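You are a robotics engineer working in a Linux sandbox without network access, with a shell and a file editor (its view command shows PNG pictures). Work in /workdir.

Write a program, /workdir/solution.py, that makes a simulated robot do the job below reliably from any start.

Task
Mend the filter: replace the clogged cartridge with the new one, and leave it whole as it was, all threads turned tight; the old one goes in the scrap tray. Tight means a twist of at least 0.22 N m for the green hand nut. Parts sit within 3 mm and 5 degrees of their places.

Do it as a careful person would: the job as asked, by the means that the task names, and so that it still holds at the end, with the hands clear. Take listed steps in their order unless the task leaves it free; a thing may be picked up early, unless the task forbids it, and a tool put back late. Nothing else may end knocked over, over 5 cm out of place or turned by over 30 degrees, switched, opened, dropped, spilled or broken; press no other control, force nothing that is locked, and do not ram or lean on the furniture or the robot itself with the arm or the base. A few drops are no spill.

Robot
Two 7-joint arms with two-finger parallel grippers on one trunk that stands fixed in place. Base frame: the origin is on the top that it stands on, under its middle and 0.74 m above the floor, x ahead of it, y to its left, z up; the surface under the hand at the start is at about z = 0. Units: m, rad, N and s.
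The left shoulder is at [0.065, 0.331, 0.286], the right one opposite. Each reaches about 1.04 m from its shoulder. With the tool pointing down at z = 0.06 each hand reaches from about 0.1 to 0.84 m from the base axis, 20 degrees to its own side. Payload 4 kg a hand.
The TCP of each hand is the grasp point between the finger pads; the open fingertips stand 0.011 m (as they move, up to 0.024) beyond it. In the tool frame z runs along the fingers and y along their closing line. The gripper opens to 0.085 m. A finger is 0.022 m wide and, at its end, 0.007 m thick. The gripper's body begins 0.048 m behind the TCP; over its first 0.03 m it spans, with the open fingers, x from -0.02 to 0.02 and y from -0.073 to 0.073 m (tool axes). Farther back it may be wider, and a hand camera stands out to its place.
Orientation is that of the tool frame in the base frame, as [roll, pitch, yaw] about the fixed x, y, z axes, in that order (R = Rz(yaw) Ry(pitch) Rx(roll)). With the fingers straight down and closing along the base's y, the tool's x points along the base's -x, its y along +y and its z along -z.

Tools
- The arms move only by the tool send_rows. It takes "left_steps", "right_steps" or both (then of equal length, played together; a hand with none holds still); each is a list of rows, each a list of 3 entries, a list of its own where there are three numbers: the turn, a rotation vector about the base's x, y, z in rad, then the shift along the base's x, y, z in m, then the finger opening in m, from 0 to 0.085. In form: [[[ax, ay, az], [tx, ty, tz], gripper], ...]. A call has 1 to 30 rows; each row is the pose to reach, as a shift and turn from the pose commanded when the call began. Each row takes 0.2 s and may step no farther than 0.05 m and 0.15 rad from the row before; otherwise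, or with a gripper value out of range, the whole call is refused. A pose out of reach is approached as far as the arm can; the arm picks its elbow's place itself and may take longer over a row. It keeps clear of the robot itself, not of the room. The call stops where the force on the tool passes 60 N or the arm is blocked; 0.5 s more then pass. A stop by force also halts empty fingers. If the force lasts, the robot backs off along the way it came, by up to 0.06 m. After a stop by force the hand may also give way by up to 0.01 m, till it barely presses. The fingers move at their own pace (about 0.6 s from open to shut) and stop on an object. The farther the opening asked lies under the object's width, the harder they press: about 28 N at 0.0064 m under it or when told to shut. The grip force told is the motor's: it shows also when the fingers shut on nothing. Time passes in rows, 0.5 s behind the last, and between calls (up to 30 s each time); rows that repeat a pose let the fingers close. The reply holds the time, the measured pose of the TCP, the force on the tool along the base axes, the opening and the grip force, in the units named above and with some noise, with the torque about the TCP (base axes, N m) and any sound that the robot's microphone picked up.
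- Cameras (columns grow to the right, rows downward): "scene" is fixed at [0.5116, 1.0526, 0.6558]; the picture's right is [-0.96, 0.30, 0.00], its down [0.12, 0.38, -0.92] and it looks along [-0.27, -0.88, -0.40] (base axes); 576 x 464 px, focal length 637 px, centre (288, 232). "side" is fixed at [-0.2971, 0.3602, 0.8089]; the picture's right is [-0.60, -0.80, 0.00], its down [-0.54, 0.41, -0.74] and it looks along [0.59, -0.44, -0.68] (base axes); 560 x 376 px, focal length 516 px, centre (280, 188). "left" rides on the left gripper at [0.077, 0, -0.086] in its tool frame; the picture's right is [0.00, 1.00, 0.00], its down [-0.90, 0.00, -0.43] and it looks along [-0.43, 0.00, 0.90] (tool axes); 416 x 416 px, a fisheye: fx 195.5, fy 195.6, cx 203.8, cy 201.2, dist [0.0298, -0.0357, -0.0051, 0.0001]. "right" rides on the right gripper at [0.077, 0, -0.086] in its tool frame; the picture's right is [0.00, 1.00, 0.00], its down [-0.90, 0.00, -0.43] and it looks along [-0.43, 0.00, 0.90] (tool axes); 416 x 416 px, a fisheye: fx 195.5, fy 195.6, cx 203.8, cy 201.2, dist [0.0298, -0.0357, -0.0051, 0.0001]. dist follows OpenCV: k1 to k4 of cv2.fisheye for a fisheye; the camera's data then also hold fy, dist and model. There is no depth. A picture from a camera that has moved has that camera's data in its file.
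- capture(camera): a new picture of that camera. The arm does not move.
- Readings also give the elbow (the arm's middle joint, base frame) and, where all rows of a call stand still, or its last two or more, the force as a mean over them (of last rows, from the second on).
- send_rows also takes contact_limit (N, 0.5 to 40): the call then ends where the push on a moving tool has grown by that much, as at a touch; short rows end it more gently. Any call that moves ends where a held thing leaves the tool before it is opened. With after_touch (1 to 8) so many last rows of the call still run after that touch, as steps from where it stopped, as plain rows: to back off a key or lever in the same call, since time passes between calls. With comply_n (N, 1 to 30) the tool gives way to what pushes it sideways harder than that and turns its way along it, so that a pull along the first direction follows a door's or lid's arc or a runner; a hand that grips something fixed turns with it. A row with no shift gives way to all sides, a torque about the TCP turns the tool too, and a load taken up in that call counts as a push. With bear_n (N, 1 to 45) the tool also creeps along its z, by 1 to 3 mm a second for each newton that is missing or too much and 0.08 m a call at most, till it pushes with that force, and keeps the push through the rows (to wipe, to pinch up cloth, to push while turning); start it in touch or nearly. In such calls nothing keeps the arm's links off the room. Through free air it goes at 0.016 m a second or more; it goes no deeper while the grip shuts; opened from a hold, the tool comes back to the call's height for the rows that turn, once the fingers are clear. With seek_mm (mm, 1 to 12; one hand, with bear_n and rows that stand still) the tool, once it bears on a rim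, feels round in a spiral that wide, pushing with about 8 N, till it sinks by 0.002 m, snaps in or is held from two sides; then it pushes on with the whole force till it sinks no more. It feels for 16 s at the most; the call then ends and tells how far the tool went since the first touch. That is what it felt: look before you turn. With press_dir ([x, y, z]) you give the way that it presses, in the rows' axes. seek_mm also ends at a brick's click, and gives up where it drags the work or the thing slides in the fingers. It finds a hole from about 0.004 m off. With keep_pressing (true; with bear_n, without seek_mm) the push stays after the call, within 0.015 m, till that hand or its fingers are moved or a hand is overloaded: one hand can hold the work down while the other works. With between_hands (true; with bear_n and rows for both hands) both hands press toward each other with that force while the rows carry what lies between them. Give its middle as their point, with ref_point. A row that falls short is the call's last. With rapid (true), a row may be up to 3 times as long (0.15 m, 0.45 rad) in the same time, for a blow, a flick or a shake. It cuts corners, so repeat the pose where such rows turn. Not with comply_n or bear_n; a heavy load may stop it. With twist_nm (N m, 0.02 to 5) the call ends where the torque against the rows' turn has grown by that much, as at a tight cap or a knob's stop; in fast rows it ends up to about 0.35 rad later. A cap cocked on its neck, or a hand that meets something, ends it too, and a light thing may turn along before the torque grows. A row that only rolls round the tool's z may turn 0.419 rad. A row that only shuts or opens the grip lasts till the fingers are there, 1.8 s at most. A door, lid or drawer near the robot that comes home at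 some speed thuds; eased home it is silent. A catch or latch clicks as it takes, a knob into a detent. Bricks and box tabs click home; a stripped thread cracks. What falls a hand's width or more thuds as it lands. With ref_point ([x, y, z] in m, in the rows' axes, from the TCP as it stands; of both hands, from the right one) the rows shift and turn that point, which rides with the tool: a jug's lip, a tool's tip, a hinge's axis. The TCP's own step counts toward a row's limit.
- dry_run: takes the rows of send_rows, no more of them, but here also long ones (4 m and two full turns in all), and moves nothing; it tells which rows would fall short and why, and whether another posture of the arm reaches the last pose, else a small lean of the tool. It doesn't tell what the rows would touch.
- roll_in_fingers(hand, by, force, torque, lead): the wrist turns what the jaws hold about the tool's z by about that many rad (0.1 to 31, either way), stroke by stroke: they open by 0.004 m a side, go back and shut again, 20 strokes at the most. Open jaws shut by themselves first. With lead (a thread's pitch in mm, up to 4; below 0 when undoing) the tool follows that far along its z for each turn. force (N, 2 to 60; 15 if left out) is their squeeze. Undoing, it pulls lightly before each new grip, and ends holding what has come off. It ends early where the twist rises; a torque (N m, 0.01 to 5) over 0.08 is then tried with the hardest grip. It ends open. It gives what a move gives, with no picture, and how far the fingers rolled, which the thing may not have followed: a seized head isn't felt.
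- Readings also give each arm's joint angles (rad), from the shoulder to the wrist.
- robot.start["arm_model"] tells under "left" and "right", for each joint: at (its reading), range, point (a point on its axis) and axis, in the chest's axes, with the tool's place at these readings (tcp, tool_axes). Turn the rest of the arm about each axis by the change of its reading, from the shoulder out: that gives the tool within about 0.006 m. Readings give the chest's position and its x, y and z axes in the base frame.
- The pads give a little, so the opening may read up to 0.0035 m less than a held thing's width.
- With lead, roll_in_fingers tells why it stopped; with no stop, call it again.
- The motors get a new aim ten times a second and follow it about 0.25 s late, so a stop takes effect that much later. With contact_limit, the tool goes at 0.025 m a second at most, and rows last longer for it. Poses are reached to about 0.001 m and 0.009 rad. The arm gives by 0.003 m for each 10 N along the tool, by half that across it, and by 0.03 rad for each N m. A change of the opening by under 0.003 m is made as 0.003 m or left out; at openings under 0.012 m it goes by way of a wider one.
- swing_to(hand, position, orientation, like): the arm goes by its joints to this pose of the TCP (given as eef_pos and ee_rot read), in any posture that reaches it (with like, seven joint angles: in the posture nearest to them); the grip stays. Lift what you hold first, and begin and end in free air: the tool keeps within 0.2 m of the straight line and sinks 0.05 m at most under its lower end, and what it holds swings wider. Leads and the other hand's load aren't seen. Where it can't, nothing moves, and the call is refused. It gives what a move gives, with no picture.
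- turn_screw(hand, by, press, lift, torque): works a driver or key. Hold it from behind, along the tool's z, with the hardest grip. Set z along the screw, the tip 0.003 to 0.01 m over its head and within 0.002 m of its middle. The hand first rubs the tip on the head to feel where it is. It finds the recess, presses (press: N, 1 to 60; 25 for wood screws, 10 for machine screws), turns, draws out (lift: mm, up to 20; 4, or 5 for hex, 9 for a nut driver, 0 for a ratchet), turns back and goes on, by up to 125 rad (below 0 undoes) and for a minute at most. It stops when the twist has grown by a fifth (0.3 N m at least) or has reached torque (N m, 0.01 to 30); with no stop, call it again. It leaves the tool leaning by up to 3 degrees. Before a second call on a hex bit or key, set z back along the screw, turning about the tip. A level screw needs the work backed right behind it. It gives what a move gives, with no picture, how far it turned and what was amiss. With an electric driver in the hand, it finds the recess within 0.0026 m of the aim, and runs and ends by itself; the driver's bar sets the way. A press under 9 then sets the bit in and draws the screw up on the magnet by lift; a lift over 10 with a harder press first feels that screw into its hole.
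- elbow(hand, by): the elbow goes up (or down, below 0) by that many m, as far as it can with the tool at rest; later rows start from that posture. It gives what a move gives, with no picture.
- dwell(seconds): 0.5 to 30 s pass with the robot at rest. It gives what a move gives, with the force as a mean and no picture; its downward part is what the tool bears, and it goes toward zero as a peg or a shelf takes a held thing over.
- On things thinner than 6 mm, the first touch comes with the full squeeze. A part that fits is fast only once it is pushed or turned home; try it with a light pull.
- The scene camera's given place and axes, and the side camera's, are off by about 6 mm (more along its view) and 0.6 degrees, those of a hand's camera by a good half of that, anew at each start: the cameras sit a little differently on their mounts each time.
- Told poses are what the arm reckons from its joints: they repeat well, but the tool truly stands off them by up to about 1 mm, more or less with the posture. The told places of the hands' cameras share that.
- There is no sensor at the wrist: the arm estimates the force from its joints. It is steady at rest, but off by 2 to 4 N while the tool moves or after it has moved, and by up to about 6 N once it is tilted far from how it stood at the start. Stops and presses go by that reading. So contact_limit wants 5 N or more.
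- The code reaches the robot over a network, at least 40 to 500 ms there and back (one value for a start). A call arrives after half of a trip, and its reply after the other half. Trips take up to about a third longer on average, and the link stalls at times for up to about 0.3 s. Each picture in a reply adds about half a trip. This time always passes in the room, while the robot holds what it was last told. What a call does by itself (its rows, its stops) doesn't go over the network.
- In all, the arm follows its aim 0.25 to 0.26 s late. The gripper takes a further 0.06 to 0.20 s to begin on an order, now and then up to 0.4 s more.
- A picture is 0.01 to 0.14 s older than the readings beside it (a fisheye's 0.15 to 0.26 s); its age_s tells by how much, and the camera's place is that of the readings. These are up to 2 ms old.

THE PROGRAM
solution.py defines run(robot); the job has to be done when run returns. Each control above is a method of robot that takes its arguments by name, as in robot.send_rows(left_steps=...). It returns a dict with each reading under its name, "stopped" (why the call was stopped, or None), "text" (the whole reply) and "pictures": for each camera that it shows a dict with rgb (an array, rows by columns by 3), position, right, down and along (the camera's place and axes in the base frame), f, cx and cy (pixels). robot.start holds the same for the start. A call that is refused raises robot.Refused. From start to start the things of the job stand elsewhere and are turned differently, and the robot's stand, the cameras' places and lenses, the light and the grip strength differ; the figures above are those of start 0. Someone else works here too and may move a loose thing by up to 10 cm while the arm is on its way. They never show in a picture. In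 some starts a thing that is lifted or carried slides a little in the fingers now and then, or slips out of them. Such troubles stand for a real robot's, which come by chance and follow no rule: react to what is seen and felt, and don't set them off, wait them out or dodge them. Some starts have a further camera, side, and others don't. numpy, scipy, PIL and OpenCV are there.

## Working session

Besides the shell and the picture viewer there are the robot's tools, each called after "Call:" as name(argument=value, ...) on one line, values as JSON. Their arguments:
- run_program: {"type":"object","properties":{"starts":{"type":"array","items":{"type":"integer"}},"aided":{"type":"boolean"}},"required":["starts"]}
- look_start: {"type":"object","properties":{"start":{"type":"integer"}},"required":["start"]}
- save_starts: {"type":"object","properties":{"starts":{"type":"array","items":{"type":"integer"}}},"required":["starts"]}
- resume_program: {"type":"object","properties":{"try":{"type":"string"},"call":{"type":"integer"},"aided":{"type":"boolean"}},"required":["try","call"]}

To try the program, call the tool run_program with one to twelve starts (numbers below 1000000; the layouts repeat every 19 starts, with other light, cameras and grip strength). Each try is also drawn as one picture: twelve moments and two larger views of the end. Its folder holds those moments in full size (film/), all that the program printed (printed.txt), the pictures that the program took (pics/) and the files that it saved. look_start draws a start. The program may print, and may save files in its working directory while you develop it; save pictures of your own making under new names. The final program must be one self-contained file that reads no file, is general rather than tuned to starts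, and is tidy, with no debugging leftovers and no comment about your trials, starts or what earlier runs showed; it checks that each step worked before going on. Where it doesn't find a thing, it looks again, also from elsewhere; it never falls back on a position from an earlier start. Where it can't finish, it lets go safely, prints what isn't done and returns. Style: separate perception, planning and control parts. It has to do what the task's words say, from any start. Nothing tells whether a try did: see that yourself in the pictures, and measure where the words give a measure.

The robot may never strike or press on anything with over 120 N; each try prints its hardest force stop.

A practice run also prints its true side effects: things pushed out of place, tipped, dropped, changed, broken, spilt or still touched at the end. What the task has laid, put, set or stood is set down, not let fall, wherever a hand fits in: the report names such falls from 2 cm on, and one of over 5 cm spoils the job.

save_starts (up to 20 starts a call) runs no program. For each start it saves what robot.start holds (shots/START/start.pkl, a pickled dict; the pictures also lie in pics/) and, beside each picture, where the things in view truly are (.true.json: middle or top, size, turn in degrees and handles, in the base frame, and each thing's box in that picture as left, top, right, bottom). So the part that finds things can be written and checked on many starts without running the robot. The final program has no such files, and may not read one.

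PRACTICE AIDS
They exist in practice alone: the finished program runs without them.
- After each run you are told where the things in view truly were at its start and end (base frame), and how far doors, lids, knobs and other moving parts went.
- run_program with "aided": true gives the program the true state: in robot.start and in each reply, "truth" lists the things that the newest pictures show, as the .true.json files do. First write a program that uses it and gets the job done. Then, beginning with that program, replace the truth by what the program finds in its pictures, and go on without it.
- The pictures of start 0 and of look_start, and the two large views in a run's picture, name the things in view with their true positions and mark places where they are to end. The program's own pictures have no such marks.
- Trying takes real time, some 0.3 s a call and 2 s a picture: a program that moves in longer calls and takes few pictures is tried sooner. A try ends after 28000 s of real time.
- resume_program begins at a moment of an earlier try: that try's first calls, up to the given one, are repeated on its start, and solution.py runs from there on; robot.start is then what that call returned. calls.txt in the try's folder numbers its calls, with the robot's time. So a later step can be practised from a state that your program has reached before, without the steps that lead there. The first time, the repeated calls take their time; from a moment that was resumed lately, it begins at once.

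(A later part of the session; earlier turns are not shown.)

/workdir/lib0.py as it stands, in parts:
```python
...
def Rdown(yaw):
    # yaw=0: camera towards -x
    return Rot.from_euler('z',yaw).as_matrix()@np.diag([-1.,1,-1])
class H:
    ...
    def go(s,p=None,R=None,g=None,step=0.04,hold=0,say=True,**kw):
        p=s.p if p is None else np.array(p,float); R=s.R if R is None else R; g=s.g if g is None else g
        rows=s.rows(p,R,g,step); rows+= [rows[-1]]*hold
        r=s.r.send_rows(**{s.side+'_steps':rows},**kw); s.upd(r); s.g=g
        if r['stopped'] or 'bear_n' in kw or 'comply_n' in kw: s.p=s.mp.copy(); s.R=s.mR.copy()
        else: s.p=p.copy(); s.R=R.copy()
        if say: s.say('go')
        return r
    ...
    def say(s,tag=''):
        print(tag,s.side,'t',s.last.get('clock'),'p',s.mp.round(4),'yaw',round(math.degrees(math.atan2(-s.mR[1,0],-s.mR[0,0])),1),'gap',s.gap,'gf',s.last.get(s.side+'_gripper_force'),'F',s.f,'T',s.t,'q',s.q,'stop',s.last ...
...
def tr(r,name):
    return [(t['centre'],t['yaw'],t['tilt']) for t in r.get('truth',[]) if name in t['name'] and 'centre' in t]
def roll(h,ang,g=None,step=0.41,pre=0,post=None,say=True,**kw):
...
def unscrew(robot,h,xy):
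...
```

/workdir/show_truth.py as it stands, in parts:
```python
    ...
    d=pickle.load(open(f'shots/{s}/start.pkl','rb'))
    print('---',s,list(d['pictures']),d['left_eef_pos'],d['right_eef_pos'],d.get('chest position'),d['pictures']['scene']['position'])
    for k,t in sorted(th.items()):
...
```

```bash
cd /workdir; cat runs/004_start0/printed.txt
```

```text
go right t 1.8 p [ 0.3496 -0.2505  0.3503] yaw -0.0 gap 0.0852 gf 0.1 F [0.  1.3 0.3] T [-0.38  0.03  0.05] q [0.213, -0.026, -0.049, 1.745, -0.003, 1.419, 2.882] stop None
go left t 3.4 p [0.1885 0.126  0.3   ] yaw 0.1 gap 0.0852 gf 0.1 F [-1.1  0.4 -0.2] T [0.02 0.02 0.02] q [1.541, -0.171, 0.443, 2.023, 0.08, 1.276, 2.012] stop None
go left t 4.9 p [0.189  0.1259 0.2095] yaw -29.8 gap 0.0504 gf 0.1 F [-1.6  0.1 -1.4] T [ 0.05 -0.21  0.18] q [1.557, -0.045, 0.539, 2.25, 0.031, 0.934, 2.625] stop None
go left t 6.1 p [0.1893 0.126  0.1802] yaw -29.7 gap 0.0504 gf 0.2 F [ 0.   1.5 -0.2] T [-0.29  0.16  0.05] q [1.534, 0.023, 0.548, 2.313, -0.012, 0.812, 2.683] stop None
roll left t 12.7 p [0.1888 0.1259 0.1814] yaw -91.8 gap 0.0304 gf 18.8 F [-1.   1.6  3.1] T [ 0.03 -0.01 -0.1 ] q [1.419, 0.017, 0.428, 2.311, -0.009, 0.813, -2.524] stop None
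go left t 13.9 p [0.1888 0.1259 0.1814] yaw -91.7 gap 0.0304 gf 16.5 F [  0.5  -2.  -11.6] T [ 0.01 -0.04 -0.07] q [1.417, 0.017, 0.426, 2.311, -0.009, 0.813, -2.525] stop None
roll left t 21.1 p [0.1887 0.1256 0.1817] yaw -30.1 gap 0.0448 gf 0.2 F [-1.1  0.5 -0.5] T [-0.09 -0.1   0.04] q [1.122, 0.024, 0.124, 2.3, -0.005, 0.815, 2.672] stop None
roll left t 27.7 p [0.1891 0.1264 0.1829] yaw -92.2 gap 0.0308 gf 22.1 F [0.6 4.4 3. ] T [-0.12 -0.21 -0.02] q [1.107, 0.021, 0.108, 2.299, -0.002, 0.82, -2.527] stop None
go left t 28.9 p [0.189  0.1264 0.1829] yaw -92.1 gap 0.0308 gf 21.8 F [  2.4   0.8 -11.2] T [-0.15 -0.22  0.  ] q [1.107, 0.023, 0.108, 2.297, -0.002, 0.822, -2.531] stop None
roll left t 36.4 p [0.1888 0.1255 0.1829] yaw -30.0 gap 0.0448 gf 0.0 F [ 0.2  0.9 -1.2] T [-0.07  0.06  0.12] q [0.862, 0.03, -0.147, 2.29, 0.009, 0.819, 2.651] stop None
roll left t 42.7 p [0.189  0.1264 0.1842] yaw -91.9 gap 0.0308 gf 21.2 F [1.2 4.  3.6] T [ 0.07 -0.06 -0.11] q [0.918, 0.026, -0.082, 2.288, 0.002, 0.827, -2.539] stop None
go left t 44.0 p [0.189  0.1264 0.1842] yaw -91.9 gap 0.0308 gf 21.5 F [  3.    0.7 -10.5] T [ 0.03 -0.09 -0.13] q [0.916, 0.026, -0.082, 2.288, 0.002, 0.829, -2.539] stop None
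roll left t 51.5 p [0.1894 0.1255 0.184 ] yaw -30.3 gap 0.0448 gf 0.0 F [-1.8  0.3  1.5] T [-0.21 -0.16  0.14] q [-0.251, 0.241, -1.422, 2.265, 0.316, 0.86, 2.293] stop None
roll left t 57.8 p [0.1889 0.1264 0.1849] yaw -91.9 gap 0.0308 gf 21.3 F [-1.2  2.   3. ] T [-0.1  -0.07  0.  ] q [0.866, 0.023, -0.141, 2.288, 0.007, 0.827, -2.548] stop None
go left t 59.1 p [0.1889 0.1264 0.185 ] yaw -92.0 gap 0.0308 gf 21.2 F [  0.3  -1.2 -12.5] T [-0.15 -0.09  0.07] q [0.864, 0.023, -0.141, 2.288, 0.007, 0.827, -2.546] stop None
roll left t 66.3 p [0.1889 0.1259 0.1843] yaw -30.3 gap 0.0448 gf 0.1 F [-0.3  0.9  0.5] T [-0.22  0.05  0.13] q [0.649, 0.033, -0.36, 2.283, 0.016, 0.826, 2.651] stop None
roll left t 72.7 p [0.1891 0.1267 0.1866] yaw -92.0 gap 0.0308 gf 22.0 F [0.3 5.9 5. ] T [-0.16  0.12 -0.04] q [0.766, 0.026, -0.239, 2.279, 0.009, 0.838, -2.546] stop None
go left t 73.9 p [0.1891 0.1267 0.1866] yaw -92.0 gap 0.0308 gf 20.8 F [ 2.6  2.8 -8.9] T [-0.17  0.12 -0.01] q [0.764, 0.026, -0.237, 2.278, 0.007, 0.84, -2.543] stop None
roll left t 80.8 p [0.1896 0.1256 0.1863] yaw -29.9 gap 0.0448 gf 0.0 F [-0.3  1.  -0.2] T [-0.22  0.11  0.19] q [-0.229, 0.541, -1.677, 2.257, 0.63, 1.045, 1.848] stop None
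roll left t 86.9 p [0.1892 0.1263 0.1871] yaw -92.0 gap 0.0308 gf 21.1 F [0.  4.5 2.1] T [-0.08 -0.04 -0.08] q [0.775, 0.023, -0.236, 2.278, 0.014, 0.84, -2.555] stop None
go left t 88.1 p [0.1892 0.1264 0.1871] yaw -92.1 gap 0.0308 gf 21.3 F [  0.   -0.6 -10.7] T [-0.1  -0.08 -0.06] q [0.773, 0.023, -0.236, 2.279, 0.014, 0.84, -2.553] stop None
roll left t 95.4 p [0.189  0.1253 0.1868] yaw -30.0 gap 0.0448 gf 0.0 F [-0.7  0.4 -0.5] T [-0.15  0.01 -0.06] q [-0.131, 0.117, -1.201, 2.26, 0.147, 0.841, 2.501] stop None
roll left t 101.8 p [0.1891 0.1263 0.1874] yaw -92.1 gap 0.0308 gf 16.9 F [-0.7  2.1  3.2] T [ 0.04  0.09 -0.01] q [0.681, 0.026, -0.323, 2.276, 0.009, 0.841, -2.543] stop None
go left t 103.1 p [0.1891 0.1263 0.1874] yaw -92.1 gap 0.0308 gf 16.6 F [  0.5  -1.2 -12.7] T [0.01 0.08 0.03] q [0.681, 0.026, -0.321, 2.276, 0.007, 0.841, -2.541] stop None
roll left t 109.7 p [0.1895 0.1258 0.1879] yaw -30.1 gap 0.0448 gf 0.0 F [-0.8  0.6  0.1] T [-0.17  0.01 -0.04] q [-0.251, 0.499, -1.66, 2.253, 0.588, 1.023, 1.911] stop None
roll left t 115.6 p [0.1895 0.1257 0.1888] yaw -92.1 gap 0.0308 gf 21.6 F [-1.1  2.8  4.4] T [-0.21 -0.04  0.08] q [0.651, 0.026, -0.363, 2.269, 0.021, 0.846, -2.564] stop None
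go left t 116.9 p [0.1892 0.1258 0.1929] yaw -92.3 gap 0.0308 gf 21.0 F [-0.2  0.4 -0.5] T [-0.14  0.04 -0.07] q [0.648, 0.017, -0.363, 2.262, 0.016, 0.862, -2.55] stop None
turns 6.621040904026739
real 197.01037907600403
[([0.189, 0.126, 0.176], 147.0, 0), ([0.189, 0.014, 0.165], -90.0, 0)]
```

```bash
cd /workdir && cat > exp4.py <<'E'
def D(a): return Rdown(math.radians(a))
def turn_to(h,yaw_now,yaw):
    roll(h,math.radians(yaw-yaw_now)); h.R=D(yaw)
def setdown(h,xy,z,g):
    h.go([*xy,h.p[2]])
    h.go([*xy,z+0.008])
    h.go([*xy,z-0.004],step=0.002,contact_limit=6)
    h.go(g=g,hold=1)
def run(robot):
    L=H(robot,'left'); L.g=0.025
    cap=lambda c='left': robot.capture(camera=c)
    L.R=D(-92)
    L.go([0.189,0.126,0.22]); turn_to(L,268,180); cap()
    setdown(L,(0.10,0.19),0.029,0.05)
    L.go([0.10,0.19,0.08]); r=cap(); print(tr(r,'nut'))
    L.go([0.10,0.19,0.22]); turn_to(L,180,0)
    L.go([0.189,0.126,0.22]); cap()
    L.go([0.189,0.014,0.22])
    unscrew(robot,L,(0.189,0.014))
    L.go([0.189,0.014,0.22]); turn_to(L,268,180)
    L.go([0.189,0.14,0.22])
    setdown(L,(0.18,0.22),0.029,0.05)
    L.go([0.18,0.22,0.22]); turn_to(L,180,90)
    L.go([0.189,0.07,0.20],g=0.045); cap()
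    L.go([0.189,0.07,0.166],step=0.01); cap()
    L.go(g=0.018,hold=1); cap()
    L.go([0.189,0.07,0.19],step=0.004); r=cap(); print(tr(r,'yoke'))
    L.go([0.189,0.07,0.22]); cap('scene'); cap('side')
    setdown(L,(0.30,-0.04),0.026,0.045)
    L.go([0.30,-0.04,0.07]); r=cap(); print(tr(r,'yoke'))
    L.go([0.30,-0.04,0.21])
    L.go([0.189,0.07,0.20],g=0.075); cap()
    L.go([0.189,0.07,0.128],step=0.02); cap()
    L.go(g=0.045,hold=1); cap()
    L.go([0.189,0.07,0.14],step=0.003)
    L.go([0.189,0.07,0.27],step=0.01); r=cap(); print(tr(r,'bell'),tr(r,'cartridge')); cap('scene'); cap('side')
    setdown(L,(0.31,0.10),0.088,0.075)
    L.go([0.31,0.10,0.21]); r=cap(); print(tr(r,'bell'))
    L.go([0.189,0.07,0.20],g=0.06); r=cap(); print([t for t in r['truth'] if 'cartridge' in t['name']])
    L.go([0.189,0.07,0.125],step=0.02); cap()
    L.go(g=0.03,hold=1); cap()
    for z in (0.128,0.132,0.14): L.go([0.189,0.07,z],step=0.002,hold=2)
    L.go([0.189,0.07,0.27],step=0.01); r=cap(); print(tr(r,'cartridge')); cap('scene'); cap('side')
    setdown(L,(0.178,-0.125),0.09,0.06)
    L.go([0.178,-0.125,0.21]); r=cap(); print(tr(r,'cartridge'))
    L.go([0.189,0.07,0.20]); cap(); 
    L.go([0.189,0.07,0.12]); cap(); 
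    L.go([0.189,0.07,0.21]); cap('scene'); cap('side')
    L.go([0.189,0.07,0.22])
E
cat lib0.py exp4.py > solution.py
```

```text
(no output)
```

Call:
resume_program(try="004_start0", call=34, aided=true)

```text
start 0: the program ran to its end; ended at 228 s after 89 calls; force stops 0; side effects: none; picture: runs/005_start0/film.png
truly, at the start (base frame, m): new cartridge middle [0.27, 0.208, 0.048], turned 124.0 degrees; filter bell middle [0.189, 0.07, 0.101], turned -90.0 degrees; clamp yoke middle [0.189, 0.07, 0.146], turned -90.0 degrees; green hand nut middle [0.189, 0.126, 0.165], turned -90.0 degrees; green hand nut middle [0.189, 0.014, 0.165], turned -90.0 degrees; scrap tray top [0.178, -0.125, 0.004], turned 79.0 degrees; filter leaflet middle [0.483, 0.132, 0.133], turned -82.0 degrees; scrap tray middle [0.178, -0.125, 0.018], turned -101.0 degrees
truly, at the end (base frame, m): new cartridge middle [0.27, 0.208, 0.048], turned 124.0 degrees; filter bell middle [0.189, 0.07, 0.101], turned -90.0 degrees; clamp yoke middle [0.189, 0.07, 0.146], turned -90.0 degrees; green hand nut middle [0.004, 0.248, 0.015], turned -146.0 degrees; green hand nut middle [0.189, 0.014, 0.165], turned -90.0 degrees; scrap tray top [0.178, -0.125, 0.004], turned 79.0 degrees; scrap tray middle [0.178, -0.125, 0.018], turned -101.0 degrees; filter leaflet middle [0.483, 0.132, 0.133], turned -82.0 degrees
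.012, 0.497, 2.019, -0.007, 1.115, 0.482] stop None
go left t 204.7 p [0.1893 0.0693 0.258 ] yaw 89.8 gap 0.03 gf 0.0 F [-0.8  0.5  1. ] T [-0.24 -0.06 -0.05] q [1.593, 0.01, 0.497, 2.019, -0.005, 1.114, 0.48] stop None
go left t 206.4 p [0.1894 0.0696 0.2604] yaw 89.8 gap 0.03 gf 0.0 F [-1.2  0.6 -0.8] T [-0.25 -0.13 -0.01] q [1.593, 0.007, 0.496, 2.014, -0.003, 1.122, 0.478] stop None
go left t 208.0 p [0.1894 0.0694 0.2641] yaw 89.8 gap 0.03 gf 0.0 F [-1.7  0.3 -0.4] T [-0.17 -0.16 -0.08] q [1.593, 0.002, 0.494, 2.005, 0.0, 1.136, 0.475] stop None
go left t 210.0 p [0.189  0.069  0.2729] yaw 89.8 gap 0.03 gf 0.0 F [-1.  -0.2 -1. ] T [-0.11 -0.18 -0.03] q [1.593, -0.007, 0.487, 1.984, 0.003, 1.166, 0.466] stop None
go left t 213.3 p [0.1892 0.0698 0.4034] yaw 89.9 gap 0.03 gf 0.1 F [-0.6  0.7 -1. ] T [-0.18 -0.1  -0.11] q [1.573, -0.075, 0.426, 1.616, 0.031, 1.593, 0.426] stop None
[([0.27, 0.208, 0.048], 124.0, 0)]
go left t 215.7 p [ 0.1783 -0.1258  0.4027] yaw 89.9 gap 0.03 gf 0.0 F [-1.   0.8  0. ] T [-0.23 -0.09 -0.11] q [1.573, 0.398, 0.445, 1.075, -0.168, 1.703, 0.393] stop None
go left t 217.3 p [ 0.178  -0.125   0.2303] yaw 89.9 gap 0.03 gf 0.1 F [-0.5  0.7  0.9] T [0.04 0.05 0.11] q [1.585, 0.461, 0.41, 1.543, -0.192, 1.18, 0.433] stop None
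go left t 219.4 p [ 0.1779 -0.1254  0.2186] yaw 89.8 gap 0.03 gf 0.1 F [-1.4  0.1  0.7] T [-0.01 -0.21 -0.07] q [1.602, 0.476, 0.436, 1.566, -0.213, 1.148, 0.452] stop None
go left t 220.8 p [ 0.178  -0.1254  0.2186] yaw 89.8 gap 0.06 gf 0.0 F [-1.3  0.3  0.7] T [-0.03 -0.2  -0.06] q [1.604, 0.476, 0.436, 1.566, -0.213, 1.148, 0.452] stop None
go left t 222.2 p [ 0.1783 -0.1253  0.3434] yaw 89.8 gap 0.06 gf 0.1 F [-0.6 -0.6 -1.4] T [ 0.05 -0.07 -0.14] q [1.606, 0.394, 0.463, 1.276, -0.173, 1.51, 0.41] stop None
[([0.27, 0.208, 0.048], 124.0, 0)]
go left t 224.2 p [0.1889 0.0694 0.3328] yaw 89.9 gap 0.06 gf 0.0 F [-0.6  0.9 -0.1] T [-0.17  0.04  0.05] q [1.564, -0.058, 0.433, 1.829, 0.024, 1.365, 0.436] stop None
go left t 225.7 p [0.1893 0.0698 0.2528] yaw 89.8 gap 0.06 gf 0.1 F [-1.6  0.3  0.7] T [-0.01 -0.24 -0.05] q [1.522, 0.019, 0.429, 2.03, -0.009, 1.098, 0.483] stop None
go left t 227.1 p [0.1894 0.0698 0.3425] yaw 89.8 gap 0.06 gf 0.1 F [0.8 0.7 0.1] T [-0.11  0.21 -0.03] q [1.515, -0.061, 0.386, 1.799, 0.023, 1.398, 0.44] stop None
go left t 228.4 p [0.1897 0.0697 0.3532] yaw 89.9 gap 0.06 gf 0.1 F [-2.1  1.4  0.6] T [-0.24 -0.27 -0.09] q [1.513, -0.065, 0.382, 1.768, 0.024, 1.433, 0.438] stop None
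```

```bash
cd /workdir; head -32 runs/005_start0/printed.txt | cut -c1-260
```

```text
go left t 117.7 p [0.1896 0.1263 0.221 ] yaw -91.9 gap 0.0308 gf 20.7 F [-0.8  0.4 -0.1] T [-0.07  0.04  0.1 ] q [0.634, -0.04, -0.349, 2.201, -0.016, 0.977, -2.512] stop None
roll left t 119.8 p [0.1886 0.1263 0.2202] yaw 179.8 gap 0.0308 gf 21.4 F [-1.2  0.4 -0.6] T [-0.12 -0.08  0.04] q [1.616, -0.072, 0.585, 2.227, 0.047, 0.976, -1.056] stop None
go left t 121.3 p [0.0996 0.1906 0.2198] yaw -179.9 gap 0.0308 gf 20.6 F [-0.6  0.  -0.2] T [0.   0.   0.18] q [1.693, -0.332, 0.276, 2.41, 0.101, 1.052, -1.484] stop None
go left t 123.2 p [0.1002 0.1897 0.1698] yaw -180.0 gap 0.0308 gf 20.7 F [-0.2  0.8 -0.1] T [-0.05  0.11 -0.07] q [1.154, -0.188, -0.108, 2.532, -0.026, 0.794, -1.241] stop None
go left t 125.7 p [0.1007 0.1884 0.1597] yaw -180.0 gap 0.0308 gf 21.3 F [-0.1 -0.1  1.4] T [ 0.04  0.11 -0.07] q [-0.253, -0.449, -1.012, 2.532, -0.483, 0.923, -0.403] stop None
go left t 127.1 p [0.1005 0.1884 0.1596] yaw -180.0 gap 0.05 gf 0.1 F [-1.3 -0.2  1.4] T [ 0.07 -0.01 -0.07] q [-0.258, -0.45, -1.026, 2.529, -0.482, 0.925, -0.41] stop None
go left t 128.2 p [0.0997 0.1892 0.2135] yaw -180.0 gap 0.05 gf 0.0 F [-0.1  1.3 -0.6] T [-0.21 -0.13  0.02] q [-0.108, -0.557, -0.756, 2.402, -0.401, 1.19, -0.41] stop None
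[([0.004, 0.248, 0.015], -146.0, 90), ([0.189, 0.014, 0.165], -90.0, 0)]
go left t 129.9 p [0.1004 0.1898 0.3531] yaw -180.0 gap 0.05 gf 0.1 F [-1.3  0.4 -0.2] T [-0.19 -0.02 -0.01] q [-0.019, -0.595, -0.517, 1.997, -0.283, 1.672, -0.449] stop None
roll left t 133.1 p [0.1    0.1895 0.3532] yaw -0.3 gap 0.05 gf 0.1 F [-1.3  0.  -0.6] T [ 0.01 -0.08  0.  ] q [1.19, -0.412, -0.047, 2.009, -0.019, 1.543, 1.913] stop None
go left t 135.0 p [0.1881 0.1255 0.3534] yaw -0.0 gap 0.05 gf 0.1 F [0.1 1.3 0. ] T [-0.1   0.24 -0.04] q [1.154, -0.173, 0.119, 1.864, 0.021, 1.45, 2.103] stop None
go left t 137.2 p [0.1892 0.0145 0.3536] yaw -0.0 gap 0.05 gf 0.0 F [-1.2  0.1  0.4] T [ 0.   -0.25 -0.03] q [1.201, 0.07, 0.026, 1.637, -0.002, 1.436, 1.967] stop None
go left t 139.4 p [0.189  0.0132 0.3429] yaw -29.8 gap 0.05 gf 0.1 F [-0.2  0.6  1.1] T [-0.14 -0.03 -0.06] q [1.164, 0.077, -0.017, 1.663, 0.0, 1.401, 2.482] stop None
go left t 140.7 p [0.189  0.0143 0.3141] yaw -29.8 gap 0.05 gf 0.2 F [-0.5  1.1  1.1] T [-0.06  0.03  0.07] q [1.155, 0.091, -0.024, 1.744, 0.0, 1.309, 2.482] stop None
roll left t 146.2 p [0.1888 0.0131 0.3145] yaw -91.7 gap 0.0248 gf 0.2 F [-0.6 -0.4  0.8] T [-0.03  0.02  0.03] q [2.3, 0.658, 1.901, 1.768, -0.616, 1.611, -1.89] stop None
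go left t 147.5 p [0.189  0.0138 0.3196] yaw -92.0 gap 0.0248 gf 0.1 F [0.  0.9 0.6] T [-0.15  0.01 -0.04] q [2.302, 0.649, 1.906, 1.756, -0.609, 1.623, -1.89] stop None
turns 0.8276301130033423
go left t 148.3 p [0.1891 0.0136 0.3531] yaw -92.0 gap 0.0248 gf 0.1 F [-1.1  1.6 -0.8] T [-0.3  -0.1  -0.02] q [2.309, 0.621, 1.937, 1.663, -0.579, 1.703, -1.92] stop None
roll left t 150.2 p [0.1894 0.0133 0.3533] yaw 179.8 gap 0.0248 gf 0.1 F [-0.2  0.1  0.3] T [ 0.02  0.01 -0.12] q [2.196, 0.096, 1.138, 1.662, -0.093, 1.44, -1.042] stop None
go left t 151.6 p [0.1895 0.1403 0.3527] yaw 179.8 gap 0.0248 gf 0.0 F [-0.3 -0.6  0.3] T [ 0.14 -0.01 -0.08] q [2.178, -0.389, 0.792, 1.904, 0.274, 1.515, -1.436] stop None
go left t 152.9 p [0.1798 0.2203 0.3532] yaw 179.8 gap 0.0248 gf 0.0 F [-1.  -0.1 -0.6] T [-0.03 -0.28 -0.04] q [2.051, -0.597, 0.578, 2.005, 0.312, 1.648, -1.527] stop None
go left t 154.5 p [0.1796 0.2198 0.17  ] yaw 179.8 gap 0.0248 gf 0.0 F [-1.3 -0.6  0.2] T [ 0.05 -0.02 -0.01] q [2.215, -0.469, 1.049, 2.52, 0.504, 0.939, -1.529] stop None
go left t 156.8 p [0.1802 0.2192 0.1576] yaw 179.8 gap 0.0248 gf 0.1 F [-0.3  1.1  0.7] T [-0.19  0.16  0.  ] q [0.946, -0.108, 0.188, 2.531, 0.031, 0.719, -0.777] stop None
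go left t 158.3 p [0.1801 0.2192 0.1576] yaw 179.8 gap 0.05 gf 0.0 F [-0.5  0.7  0.4] T [-0.14  0.14 -0.01] q [0.948, -0.108, 0.192, 2.532, 0.031, 0.719, -0.778] stop None
go left t 160.1 p [0.1799 0.2194 0.3531] yaw 179.8 gap 0.05 gf 0.2 F [-1.2  0.7 -0.4] T [-0.07 -0.06  0.03] q [0.937, -0.374, 0.113, 1.991, 0.042, 1.522, -0.831] stop None
roll left t 162.0 p [0.1802 0.2197 0.3527] yaw 89.5 gap 0.05 gf 0.0 F [-1.3  0.   0. ] T [ 0.02 -0.13 -0.01] q [1.635, -0.469, 0.463, 2.002, 0.202, 1.567, 0.361] stop None
go left t 163.5 p [0.1893 0.0696 0.3322] yaw 89.7 gap 0.0448 gf 0.0 F [-1.3  0.6  0.4] T [ 0.04 -0.2  -0.14] q [1.656, -0.058, 0.522, 1.827, 0.03, 1.37, 0.435] stop None
go left t 165.1 p [0.1886 0.0696 0.299 ] yaw 89.7 gap 0.0448 gf 0.1 F [-1.8 -0.2 -0.2] T [ 0.   -0.42 -0.01] q [1.639, -0.037, 0.518, 1.92, 0.017, 1.257, 0.449] stop None
go left t 166.6 p [0.1886 0.0697 0.2992] yaw 89.7 gap 0.018 gf 0.1 F [-1.9  0.  -0.4] T [-0.03 -0.43 -0.02] q [1.639, -0.038, 0.518, 1.92, 0.019, 1.257, 0.449] stop None
go left t 168.6 p [0.1896 0.0697 0.323 ] yaw 89.7 gap 0.018 gf 0.0 F [-0.5  0.7 -0.3] T [-0.06 -0.08  0.04] q [1.635, -0.056, 0.506, 1.857, 0.026, 1.333, 0.44] stop None
[([0.189, 0.07, 0.146], -90.0, 0)]
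go left t 169.7 p [0.1891 0.0696 0.3532] yaw 89.7 gap 0.018 gf 0.1 F [-0.2 -0.3 -0.7] T [ 0.12  0.06 -0.07] q [1.632, -0.073, 0.489, 1.773, 0.033, 1.431, 0.429] stop None
```

View /workdir/runs/005_start0/film.png

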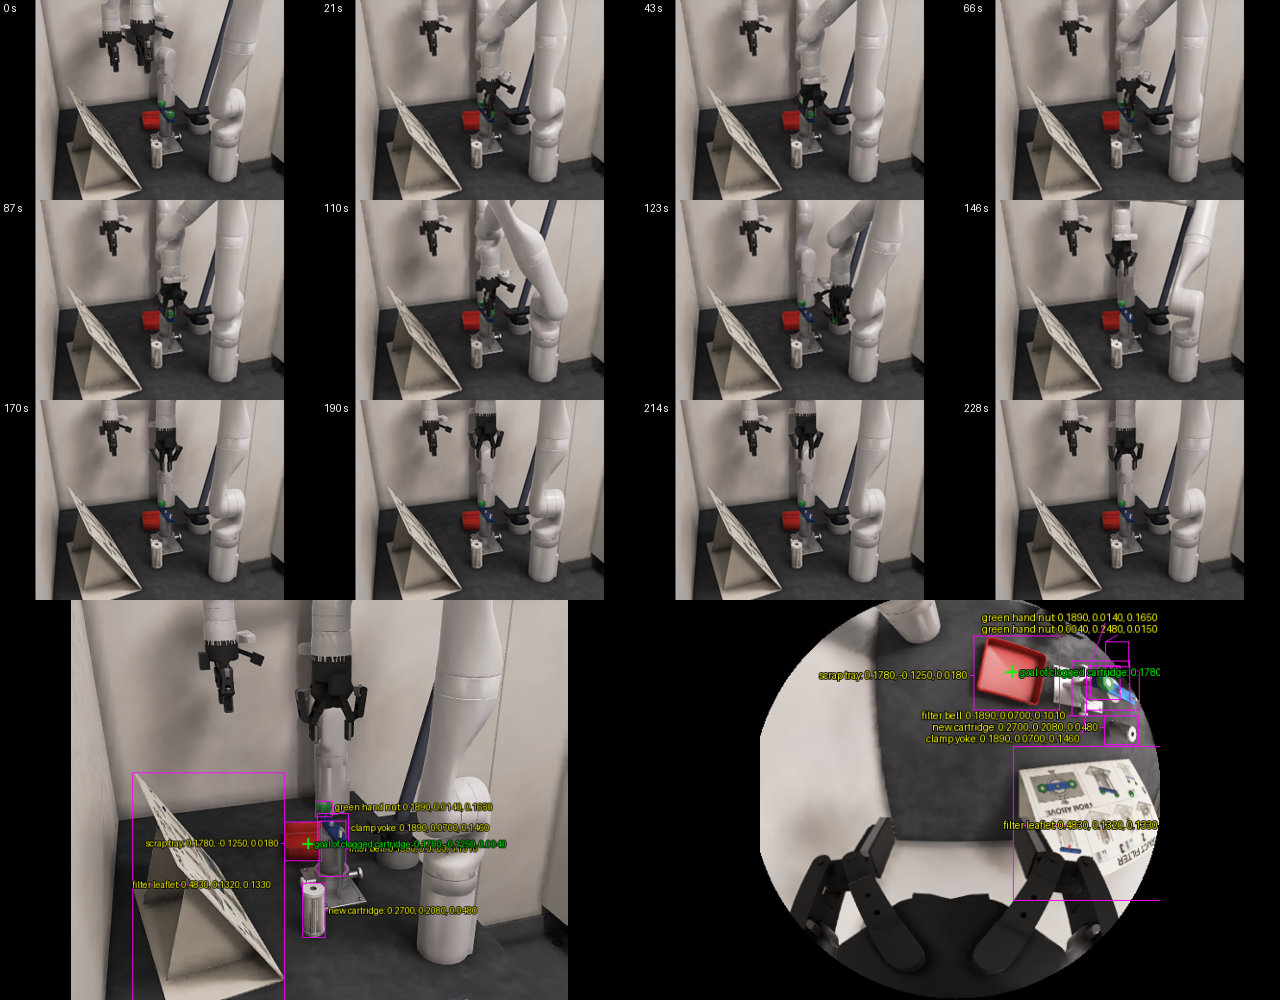

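```bash
cd /workdir && cat > cam.py <<'E'
import numpy as np, cv2, json, pickle
def load(path):
    j=json.load(open(path[:-4]+'.json')); j={k:(np.array(v) if isinstance(v,list) else v) for k,v in j.items()}
    j['rgb']=cv2.imread(path)[:,:,::-1].copy(); return j
def project(c,P):
    P=np.asarray(P,float); d=P-c['position']; x=d@c['right']; y=d@c['down']; z=d@c['along']
    if c.get('model')=='fisheye':
        r=np.hypot(x,y)+1e-12; th=np.arctan2(r,z); k=c['dist']; td=th*(1+k[0]*th**2+k[1]*th**4+k[2]*th**6+k[3]*th**8)
        td=np.where(th>1.25,9,td)
        return np.stack([c['cx']+c['f']*td*x/r,c['cy']+c['fy']*td*y/r],-1)
    return np.stack([c['cx']+c['f']*x/z,c['cy']+c['f']*y/z],-1)
def ray(c,u,v):
    x=(u-c['cx'])/c['f']; y=(v-c['cy'])/c.get('fy',c['f'])
    if c.get('model')=='fisheye':
        td=np.hypot(x,y); th=td; k=c['dist']
        for i in range(10): th=td/(1+k[0]*th**2+k[1]*th**4+k[2]*th**6+k[3]*th**8)
        s=np.sin(th)/max(td,1e-9); return x*s*c['right']+y*s*c['down']+np.cos(th)*c['along']
    d=x*c['right']+y*c['down']+c['along']; return d/np.linalg.norm(d)
def plane(c,o,e1,e2,n1,n2,res):
    a,b=np.meshgrid(np.arange(n1)*res,np.arange(n2)*res)
    uv=project(c,np.array(o)+a[...,None]*np.array(e1)+b[...,None]*np.array(e2)).astype(np.float32)
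    return cv2.remap(c['rgb'],uv[...,0],uv[...,1],cv2.INTER_CUBIC)
def grid(im,o1,s1,o2,s2,res,step):
    im=im.copy()
    for i in range(-100,100):
        v=i*step; px=int(round((v-o1)*s1/res)); py=int(round((v-o2)*s2/res))
        if 0<=px<im.shape[1]: im[:,px]=im[:,px]//2+np.array([127,127,0],np.uint8); cv2.putText(im,f'{v:.2f}',(px+1,10),0,0.35,(0,255,255),1)
        if 0<=py<im.shape[0]: im[py]=im[py]//2+np.array([127,127,0],np.uint8); cv2.putText(im,f'{v:.2f}',(0,py-2),0,0.35,(0,255,255),1)
    return im
E
python3 -c "
from cam import *
c=load('shots/0/pics/000_scene.png')
# plane y=0.2142 through the left TCP; x relative
a=plane(c,[0.3099+0.14,0.2142,0.4033+0.25],[-1,0,0],[0,0,-1],560,580,0.0005); a=grid(a,0.14,-1,0.25,-1,0.0005,0.02)
c=load('runs/002_start0/pics/025_scene.png')
b=plane(c,[0.1892+0.14,0.126,0.2051+0.25],[-1,0,0],[0,0,-1],560,580,0.0005); b=grid(b,0.14,-1,0.25,-1,0.0005,0.02)
c=load('runs/002_start0/pics/029_scene.png')
d=plane(c,[0.1892+0.14,0.126,0.2148+0.25],[-1,0,0],[0,0,-1],560,580,0.0005); d=grid(d,0.14,-1,0.25,-1,0.0005,0.02)
c=load('shots/14/pics/000_scene.png')
ms=[]
for s in (0,3,15):
    c=load(f'shots/{s}/pics/000_scene.png')
    m=plane(c,[0.28,0,0.58],[-1,0,0],[0,0,-1],560,600,0.001); ms.append(grid(m,0.28,-1,0.58,-1,0.001,0.05))
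cv2.imwrite('v/t.png',np.vstack([np.hstack([a,b,d]),np.hstack(ms)])[:,:,::-1])
"
```

```text
(no output)
```

View /workdir/v/t.png

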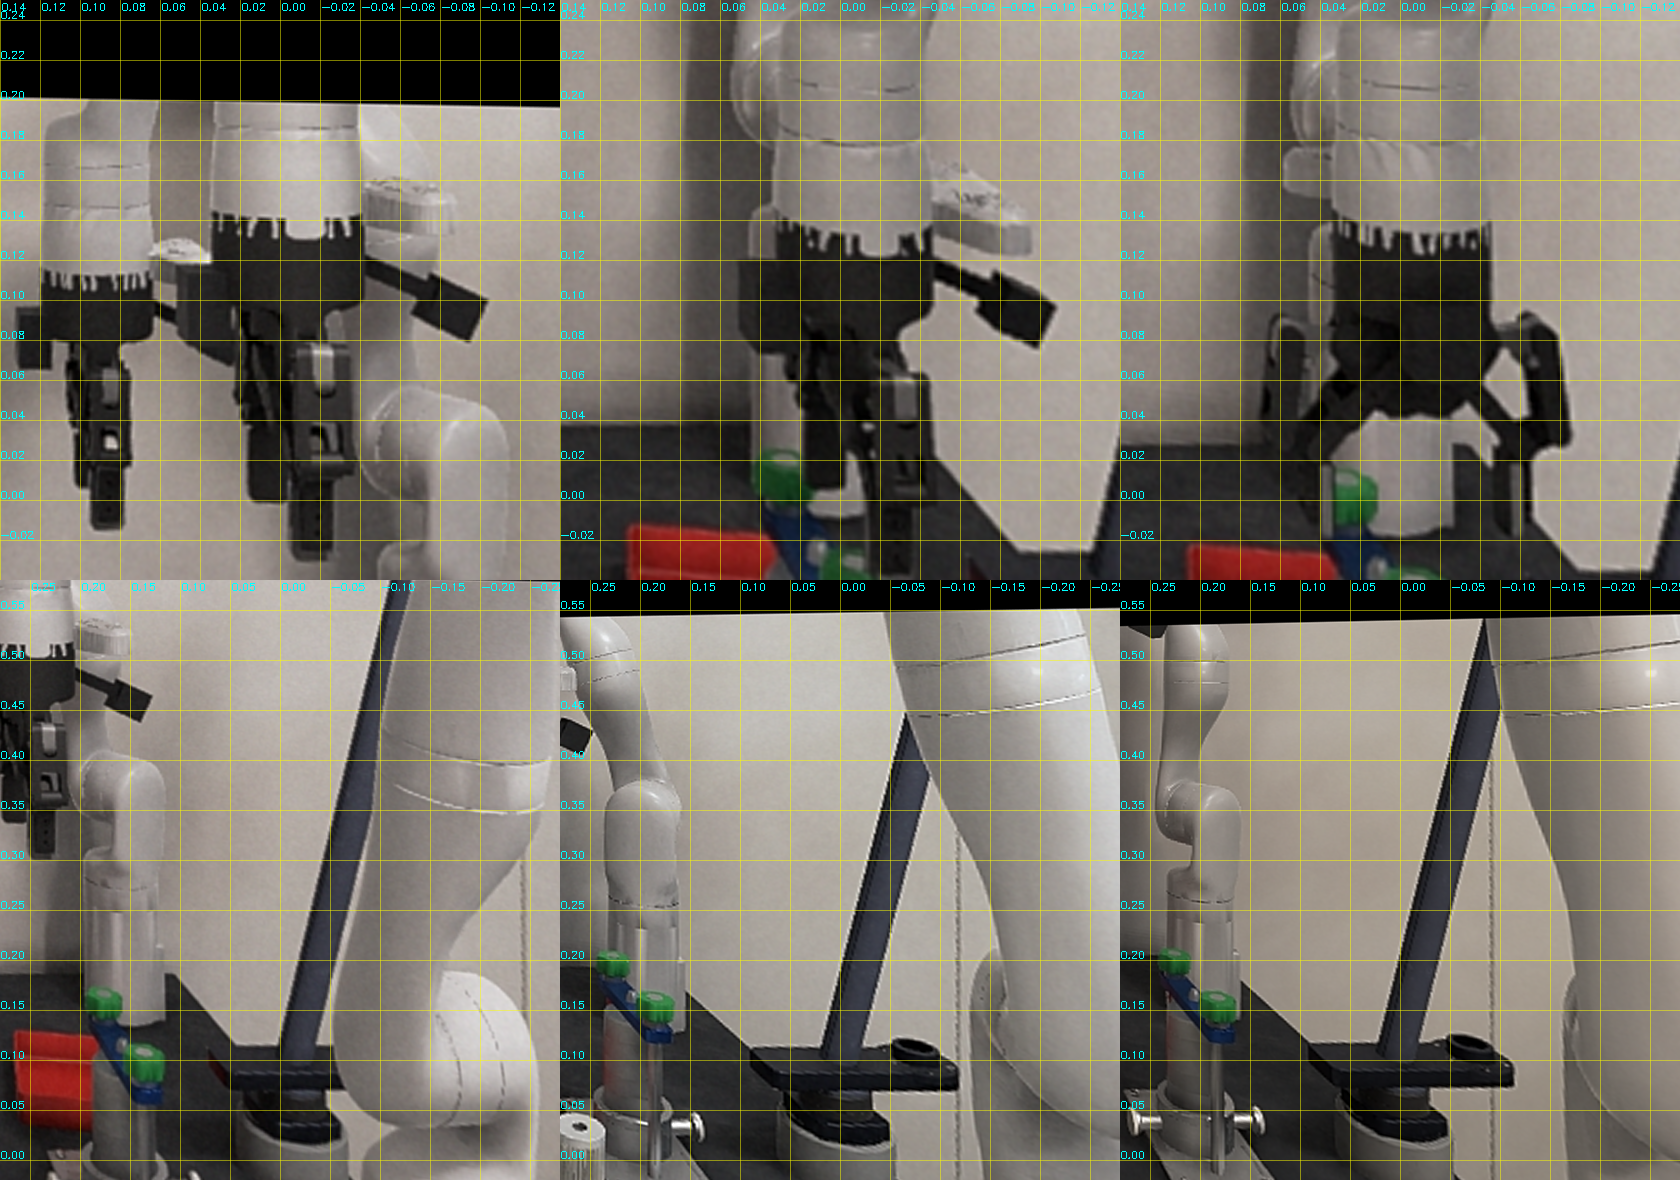

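```bash
cd /workdir && python3 - <<'E'
s=open('lib0.py').read()
s=s.replace("""        else: s.p=p.copy(); s.R=R.copy()
""","""        elif np.linalg.norm(s.mp-p)>0.008: s.say('SHORT'); print(r['text']); raise RuntimeError('short')
        else: s.p=p.copy(); s.R=R.copy()
""")
s+='''
def D(a): return Rdown(math.radians(a))
def turn_to(h,yaw_now,yaw):
    roll(h,math.radians(yaw-yaw_now)); h.R=D(yaw)
def setdown(h,xy,z,g):
    h.go([*xy,h.p[2]])
    h.go([*xy,z+0.008])
    h.go([*xy,z-0.006],step=0.002,contact_limit=6)
    h.go(g=g,hold=1)
'''
open('lib0.py','w').write(s)
s=open('exp4.py').read()
s=s[s.index('def run'):]
s=s.replace("    L.R=D(-92)\n","""    L.R=D(-92)
    R=H(robot,'right')
    Rp=Rot.from_euler('y',-math.radians(50)).as_matrix()@D(0)
    R.go([0.35,-0.27,0.5]); R.go([0.36,-0.30,0.78],Rp); cap('right'); print(R.last['text'])
    for p in ([0.057,0.237,0.08],[0.039,0.185,0.08],[0.089,0.076,0.08],[0.077,0.153,0.08],[0.0,0.0,0.2]):
        for y in (0,90,180):
            rows=R.rows([0.3,0,0.35],D(0),0.05,5,5)
            rows+=R.rows([p[0],p[1],0.3],D(y-0.1),0.05,5,5)+R.rows(p,D(y-0.1),0.05,5,5)
            print(p,y,robot.dry_run(right_steps=rows)['text'])
""")
s=s.replace("(0.10,0.19)","(0.30,0.12)").replace("0.10,0.19","0.30,0.12").replace("0.18,0.22,0.22","0.32,0.04,0.22").replace("(0.18,0.22)","(0.32,0.04)").replace("    L.go([0.189,0.14,0.22])\n","")
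s=s.replace("0.30,-0.04","0.33,-0.08").replace("0.31,0.10","0.30,-0.23")
s=s.replace("turn_to(L,268,180)","turn_to(L,268,0)").replace("; turn_to(L,180,0)","").replace("turn_to(L,180,90)","turn_to(L,0,90)")
open('exp4.py','w').write(s)
E
cat lib0.py exp4.py > solution.py
```

```text
(no output)
```

Call:
resume_program(try="004_start0", call=34, aided=true)

```text
start 0: the program ran to its end; ended at 327 s after 133 calls; force stops 0; side effects: none; picture: runs/006_start0/film.png
truly, at the start (base frame, m): new cartridge middle [0.27, 0.208, 0.048], turned 124.0 degrees; filter bell middle [0.189, 0.07, 0.101], turned -90.0 degrees; clamp yoke middle [0.189, 0.07, 0.146], turned -90.0 degrees; green hand nut middle [0.189, 0.126, 0.165], turned -90.0 degrees; green hand nut middle [0.189, 0.014, 0.165], turned -90.0 degrees; scrap tray top [0.178, -0.125, 0.004], turned 79.0 degrees; filter leaflet middle [0.483, 0.132, 0.133], turned -82.0 degrees; scrap tray middle [0.178, -0.125, 0.018], turned -101.0 degrees
truly, at the end (base frame, m): new cartridge middle [0.27, 0.208, 0.048], turned 124.0 degrees; filter bell middle [0.299, -0.231, 0.061], turned -90.0 degrees; clamp yoke middle [0.331, -0.08, 0.006], turned -90.0 degrees; green hand nut middle [0.3, 0.12, 0.013], turned -120.0 degrees; green hand nut middle [0.32, 0.039, 0.013], turned -121.0 degrees; clogged cartridge middle [0.177, -0.125, 0.052], turned -90.0 degrees; scrap tray top [0.178, -0.125, 0.004], turned 79.0 degrees; scrap tray middle [0.178, -0.125, 0.018], turned -101.0 degrees; filter leaflet middle [0.483, 0.132, 0.133], turned -82.0 degrees
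705 0.1275] yaw 90.0 gap 0.04 gf 24.9 F [ 0.4  0.4 -0.2] T [-0.08  0.02 -0.04] q [0.653, 0.311, -0.555, 2.248, 0.272, 0.646, 0.168] stop None
go left t 306.5 p [0.1888 0.0707 0.1317] yaw 90.0 gap 0.04 gf 24.9 F [-0.7  0.5 -0.2] T [-0.07 -0.09 -0.02] q [0.646, 0.3, -0.56, 2.243, 0.26, 0.66, 0.178] stop None
go left t 308.5 p [0.1888 0.0707 0.1399] yaw 90.0 gap 0.04 gf 25.2 F [-0.5 -0.1 -0.6] T [ 0.01 -0.04 -0.12] q [0.63, 0.279, -0.574, 2.229, 0.239, 0.691, 0.201] stop None
go left t 311.8 p [0.1892 0.0703 0.2704] yaw 90.0 gap 0.04 gf 24.5 F [-1.4  0.4 -0.1] T [-0.06 -0.1   0.08] q [0.499, 0.028, -0.614, 1.963, 0.017, 1.155, 0.449] stop None
[([0.27, 0.208, 0.048], 124.0, 0), ([0.189, 0.07, 0.233], -90.0, 0)]
go left t 314.2 p [ 0.1777 -0.125   0.27  ] yaw 90.0 gap 0.04 gf 25.0 F [-1.2  1.5 -0.1] T [-0.32 -0.11 -0.08] q [0.918, 0.492, -0.634, 1.435, 0.295, 1.312, 0.0] stop None
go left t 315.8 p [ 0.1779 -0.1245  0.0984] yaw 89.9 gap 0.04 gf 25.0 F [-0.8  1.   0.3] T [-0.17 -0.22 -0.01] q [0.969, 0.698, -0.545, 1.709, 0.456, 0.864, -0.14] stop None
go left t 317.8 p [ 0.1779 -0.1246  0.0918] yaw 90.0 gap 0.04 gf 24.8 F [-0.7  1.1  1.1] T [ 0.01 -0.09  0.13] q [0.974, 0.71, -0.538, 1.714, 0.461, 0.85, -0.143] stop stopped in row 7 (left hand): the force on the tool changed by as much as was asked; the commanded pose now lies on the row's line, as far along as the tool got
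go left t 319.2 p [ 0.1779 -0.1246  0.0918] yaw 90.0 gap 0.0604 gf 0.2 F [-0.6  0.7  0.7] T [ 0.   -0.09  0.13] q [0.974, 0.71, -0.538, 1.714, 0.461, 0.85, -0.143] stop None
go left t 320.5 p [ 0.1777 -0.1245  0.2102] yaw 90.0 gap 0.0604 gf 0.2 F [-1.4  0.3 -0.5] T [-0.1  -0.22  0.11] q [0.922, 0.548, -0.621, 1.557, 0.34, 1.147, -0.042] stop None
[([0.27, 0.208, 0.048], 124.0, 0), ([0.177, -0.125, 0.052], -90.0, 0)]
go left t 322.3 p [0.1883 0.0704 0.1999] yaw 90.0 gap 0.0604 gf 0.1 F [-0.3  0.3  0.1] T [ 0.02 -0.07 -0.03] q [0.489, 0.15, -0.689, 2.122, 0.122, 0.904, 0.323] stop None
go left t 323.9 p [0.1889 0.07   0.12  ] yaw 90.0 gap 0.0604 gf 0.1 F [-0.3  0.1  0.7] T [ 0.   -0.05  0.07] q [0.625, 0.344, -0.597, 2.255, 0.328, 0.628, 0.106] stop None
go left t 325.4 p [0.1884 0.0699 0.2102] yaw 90.0 gap 0.0604 gf 0.0 F [-0.5  0.3 -0.3] T [ 0.02 -0.04 -0.04] q [0.471, 0.133, -0.702, 2.098, 0.108, 0.942, 0.337] stop None
go left t 326.6 p [0.1886 0.07   0.22  ] yaw 90.0 gap 0.0604 gf 0.1 F [-1.4  0.8  0.3] T [-0.1  -0.19 -0.1 ] q [0.463, 0.115, -0.703, 2.075, 0.091, 0.981, 0.358] stop None
```

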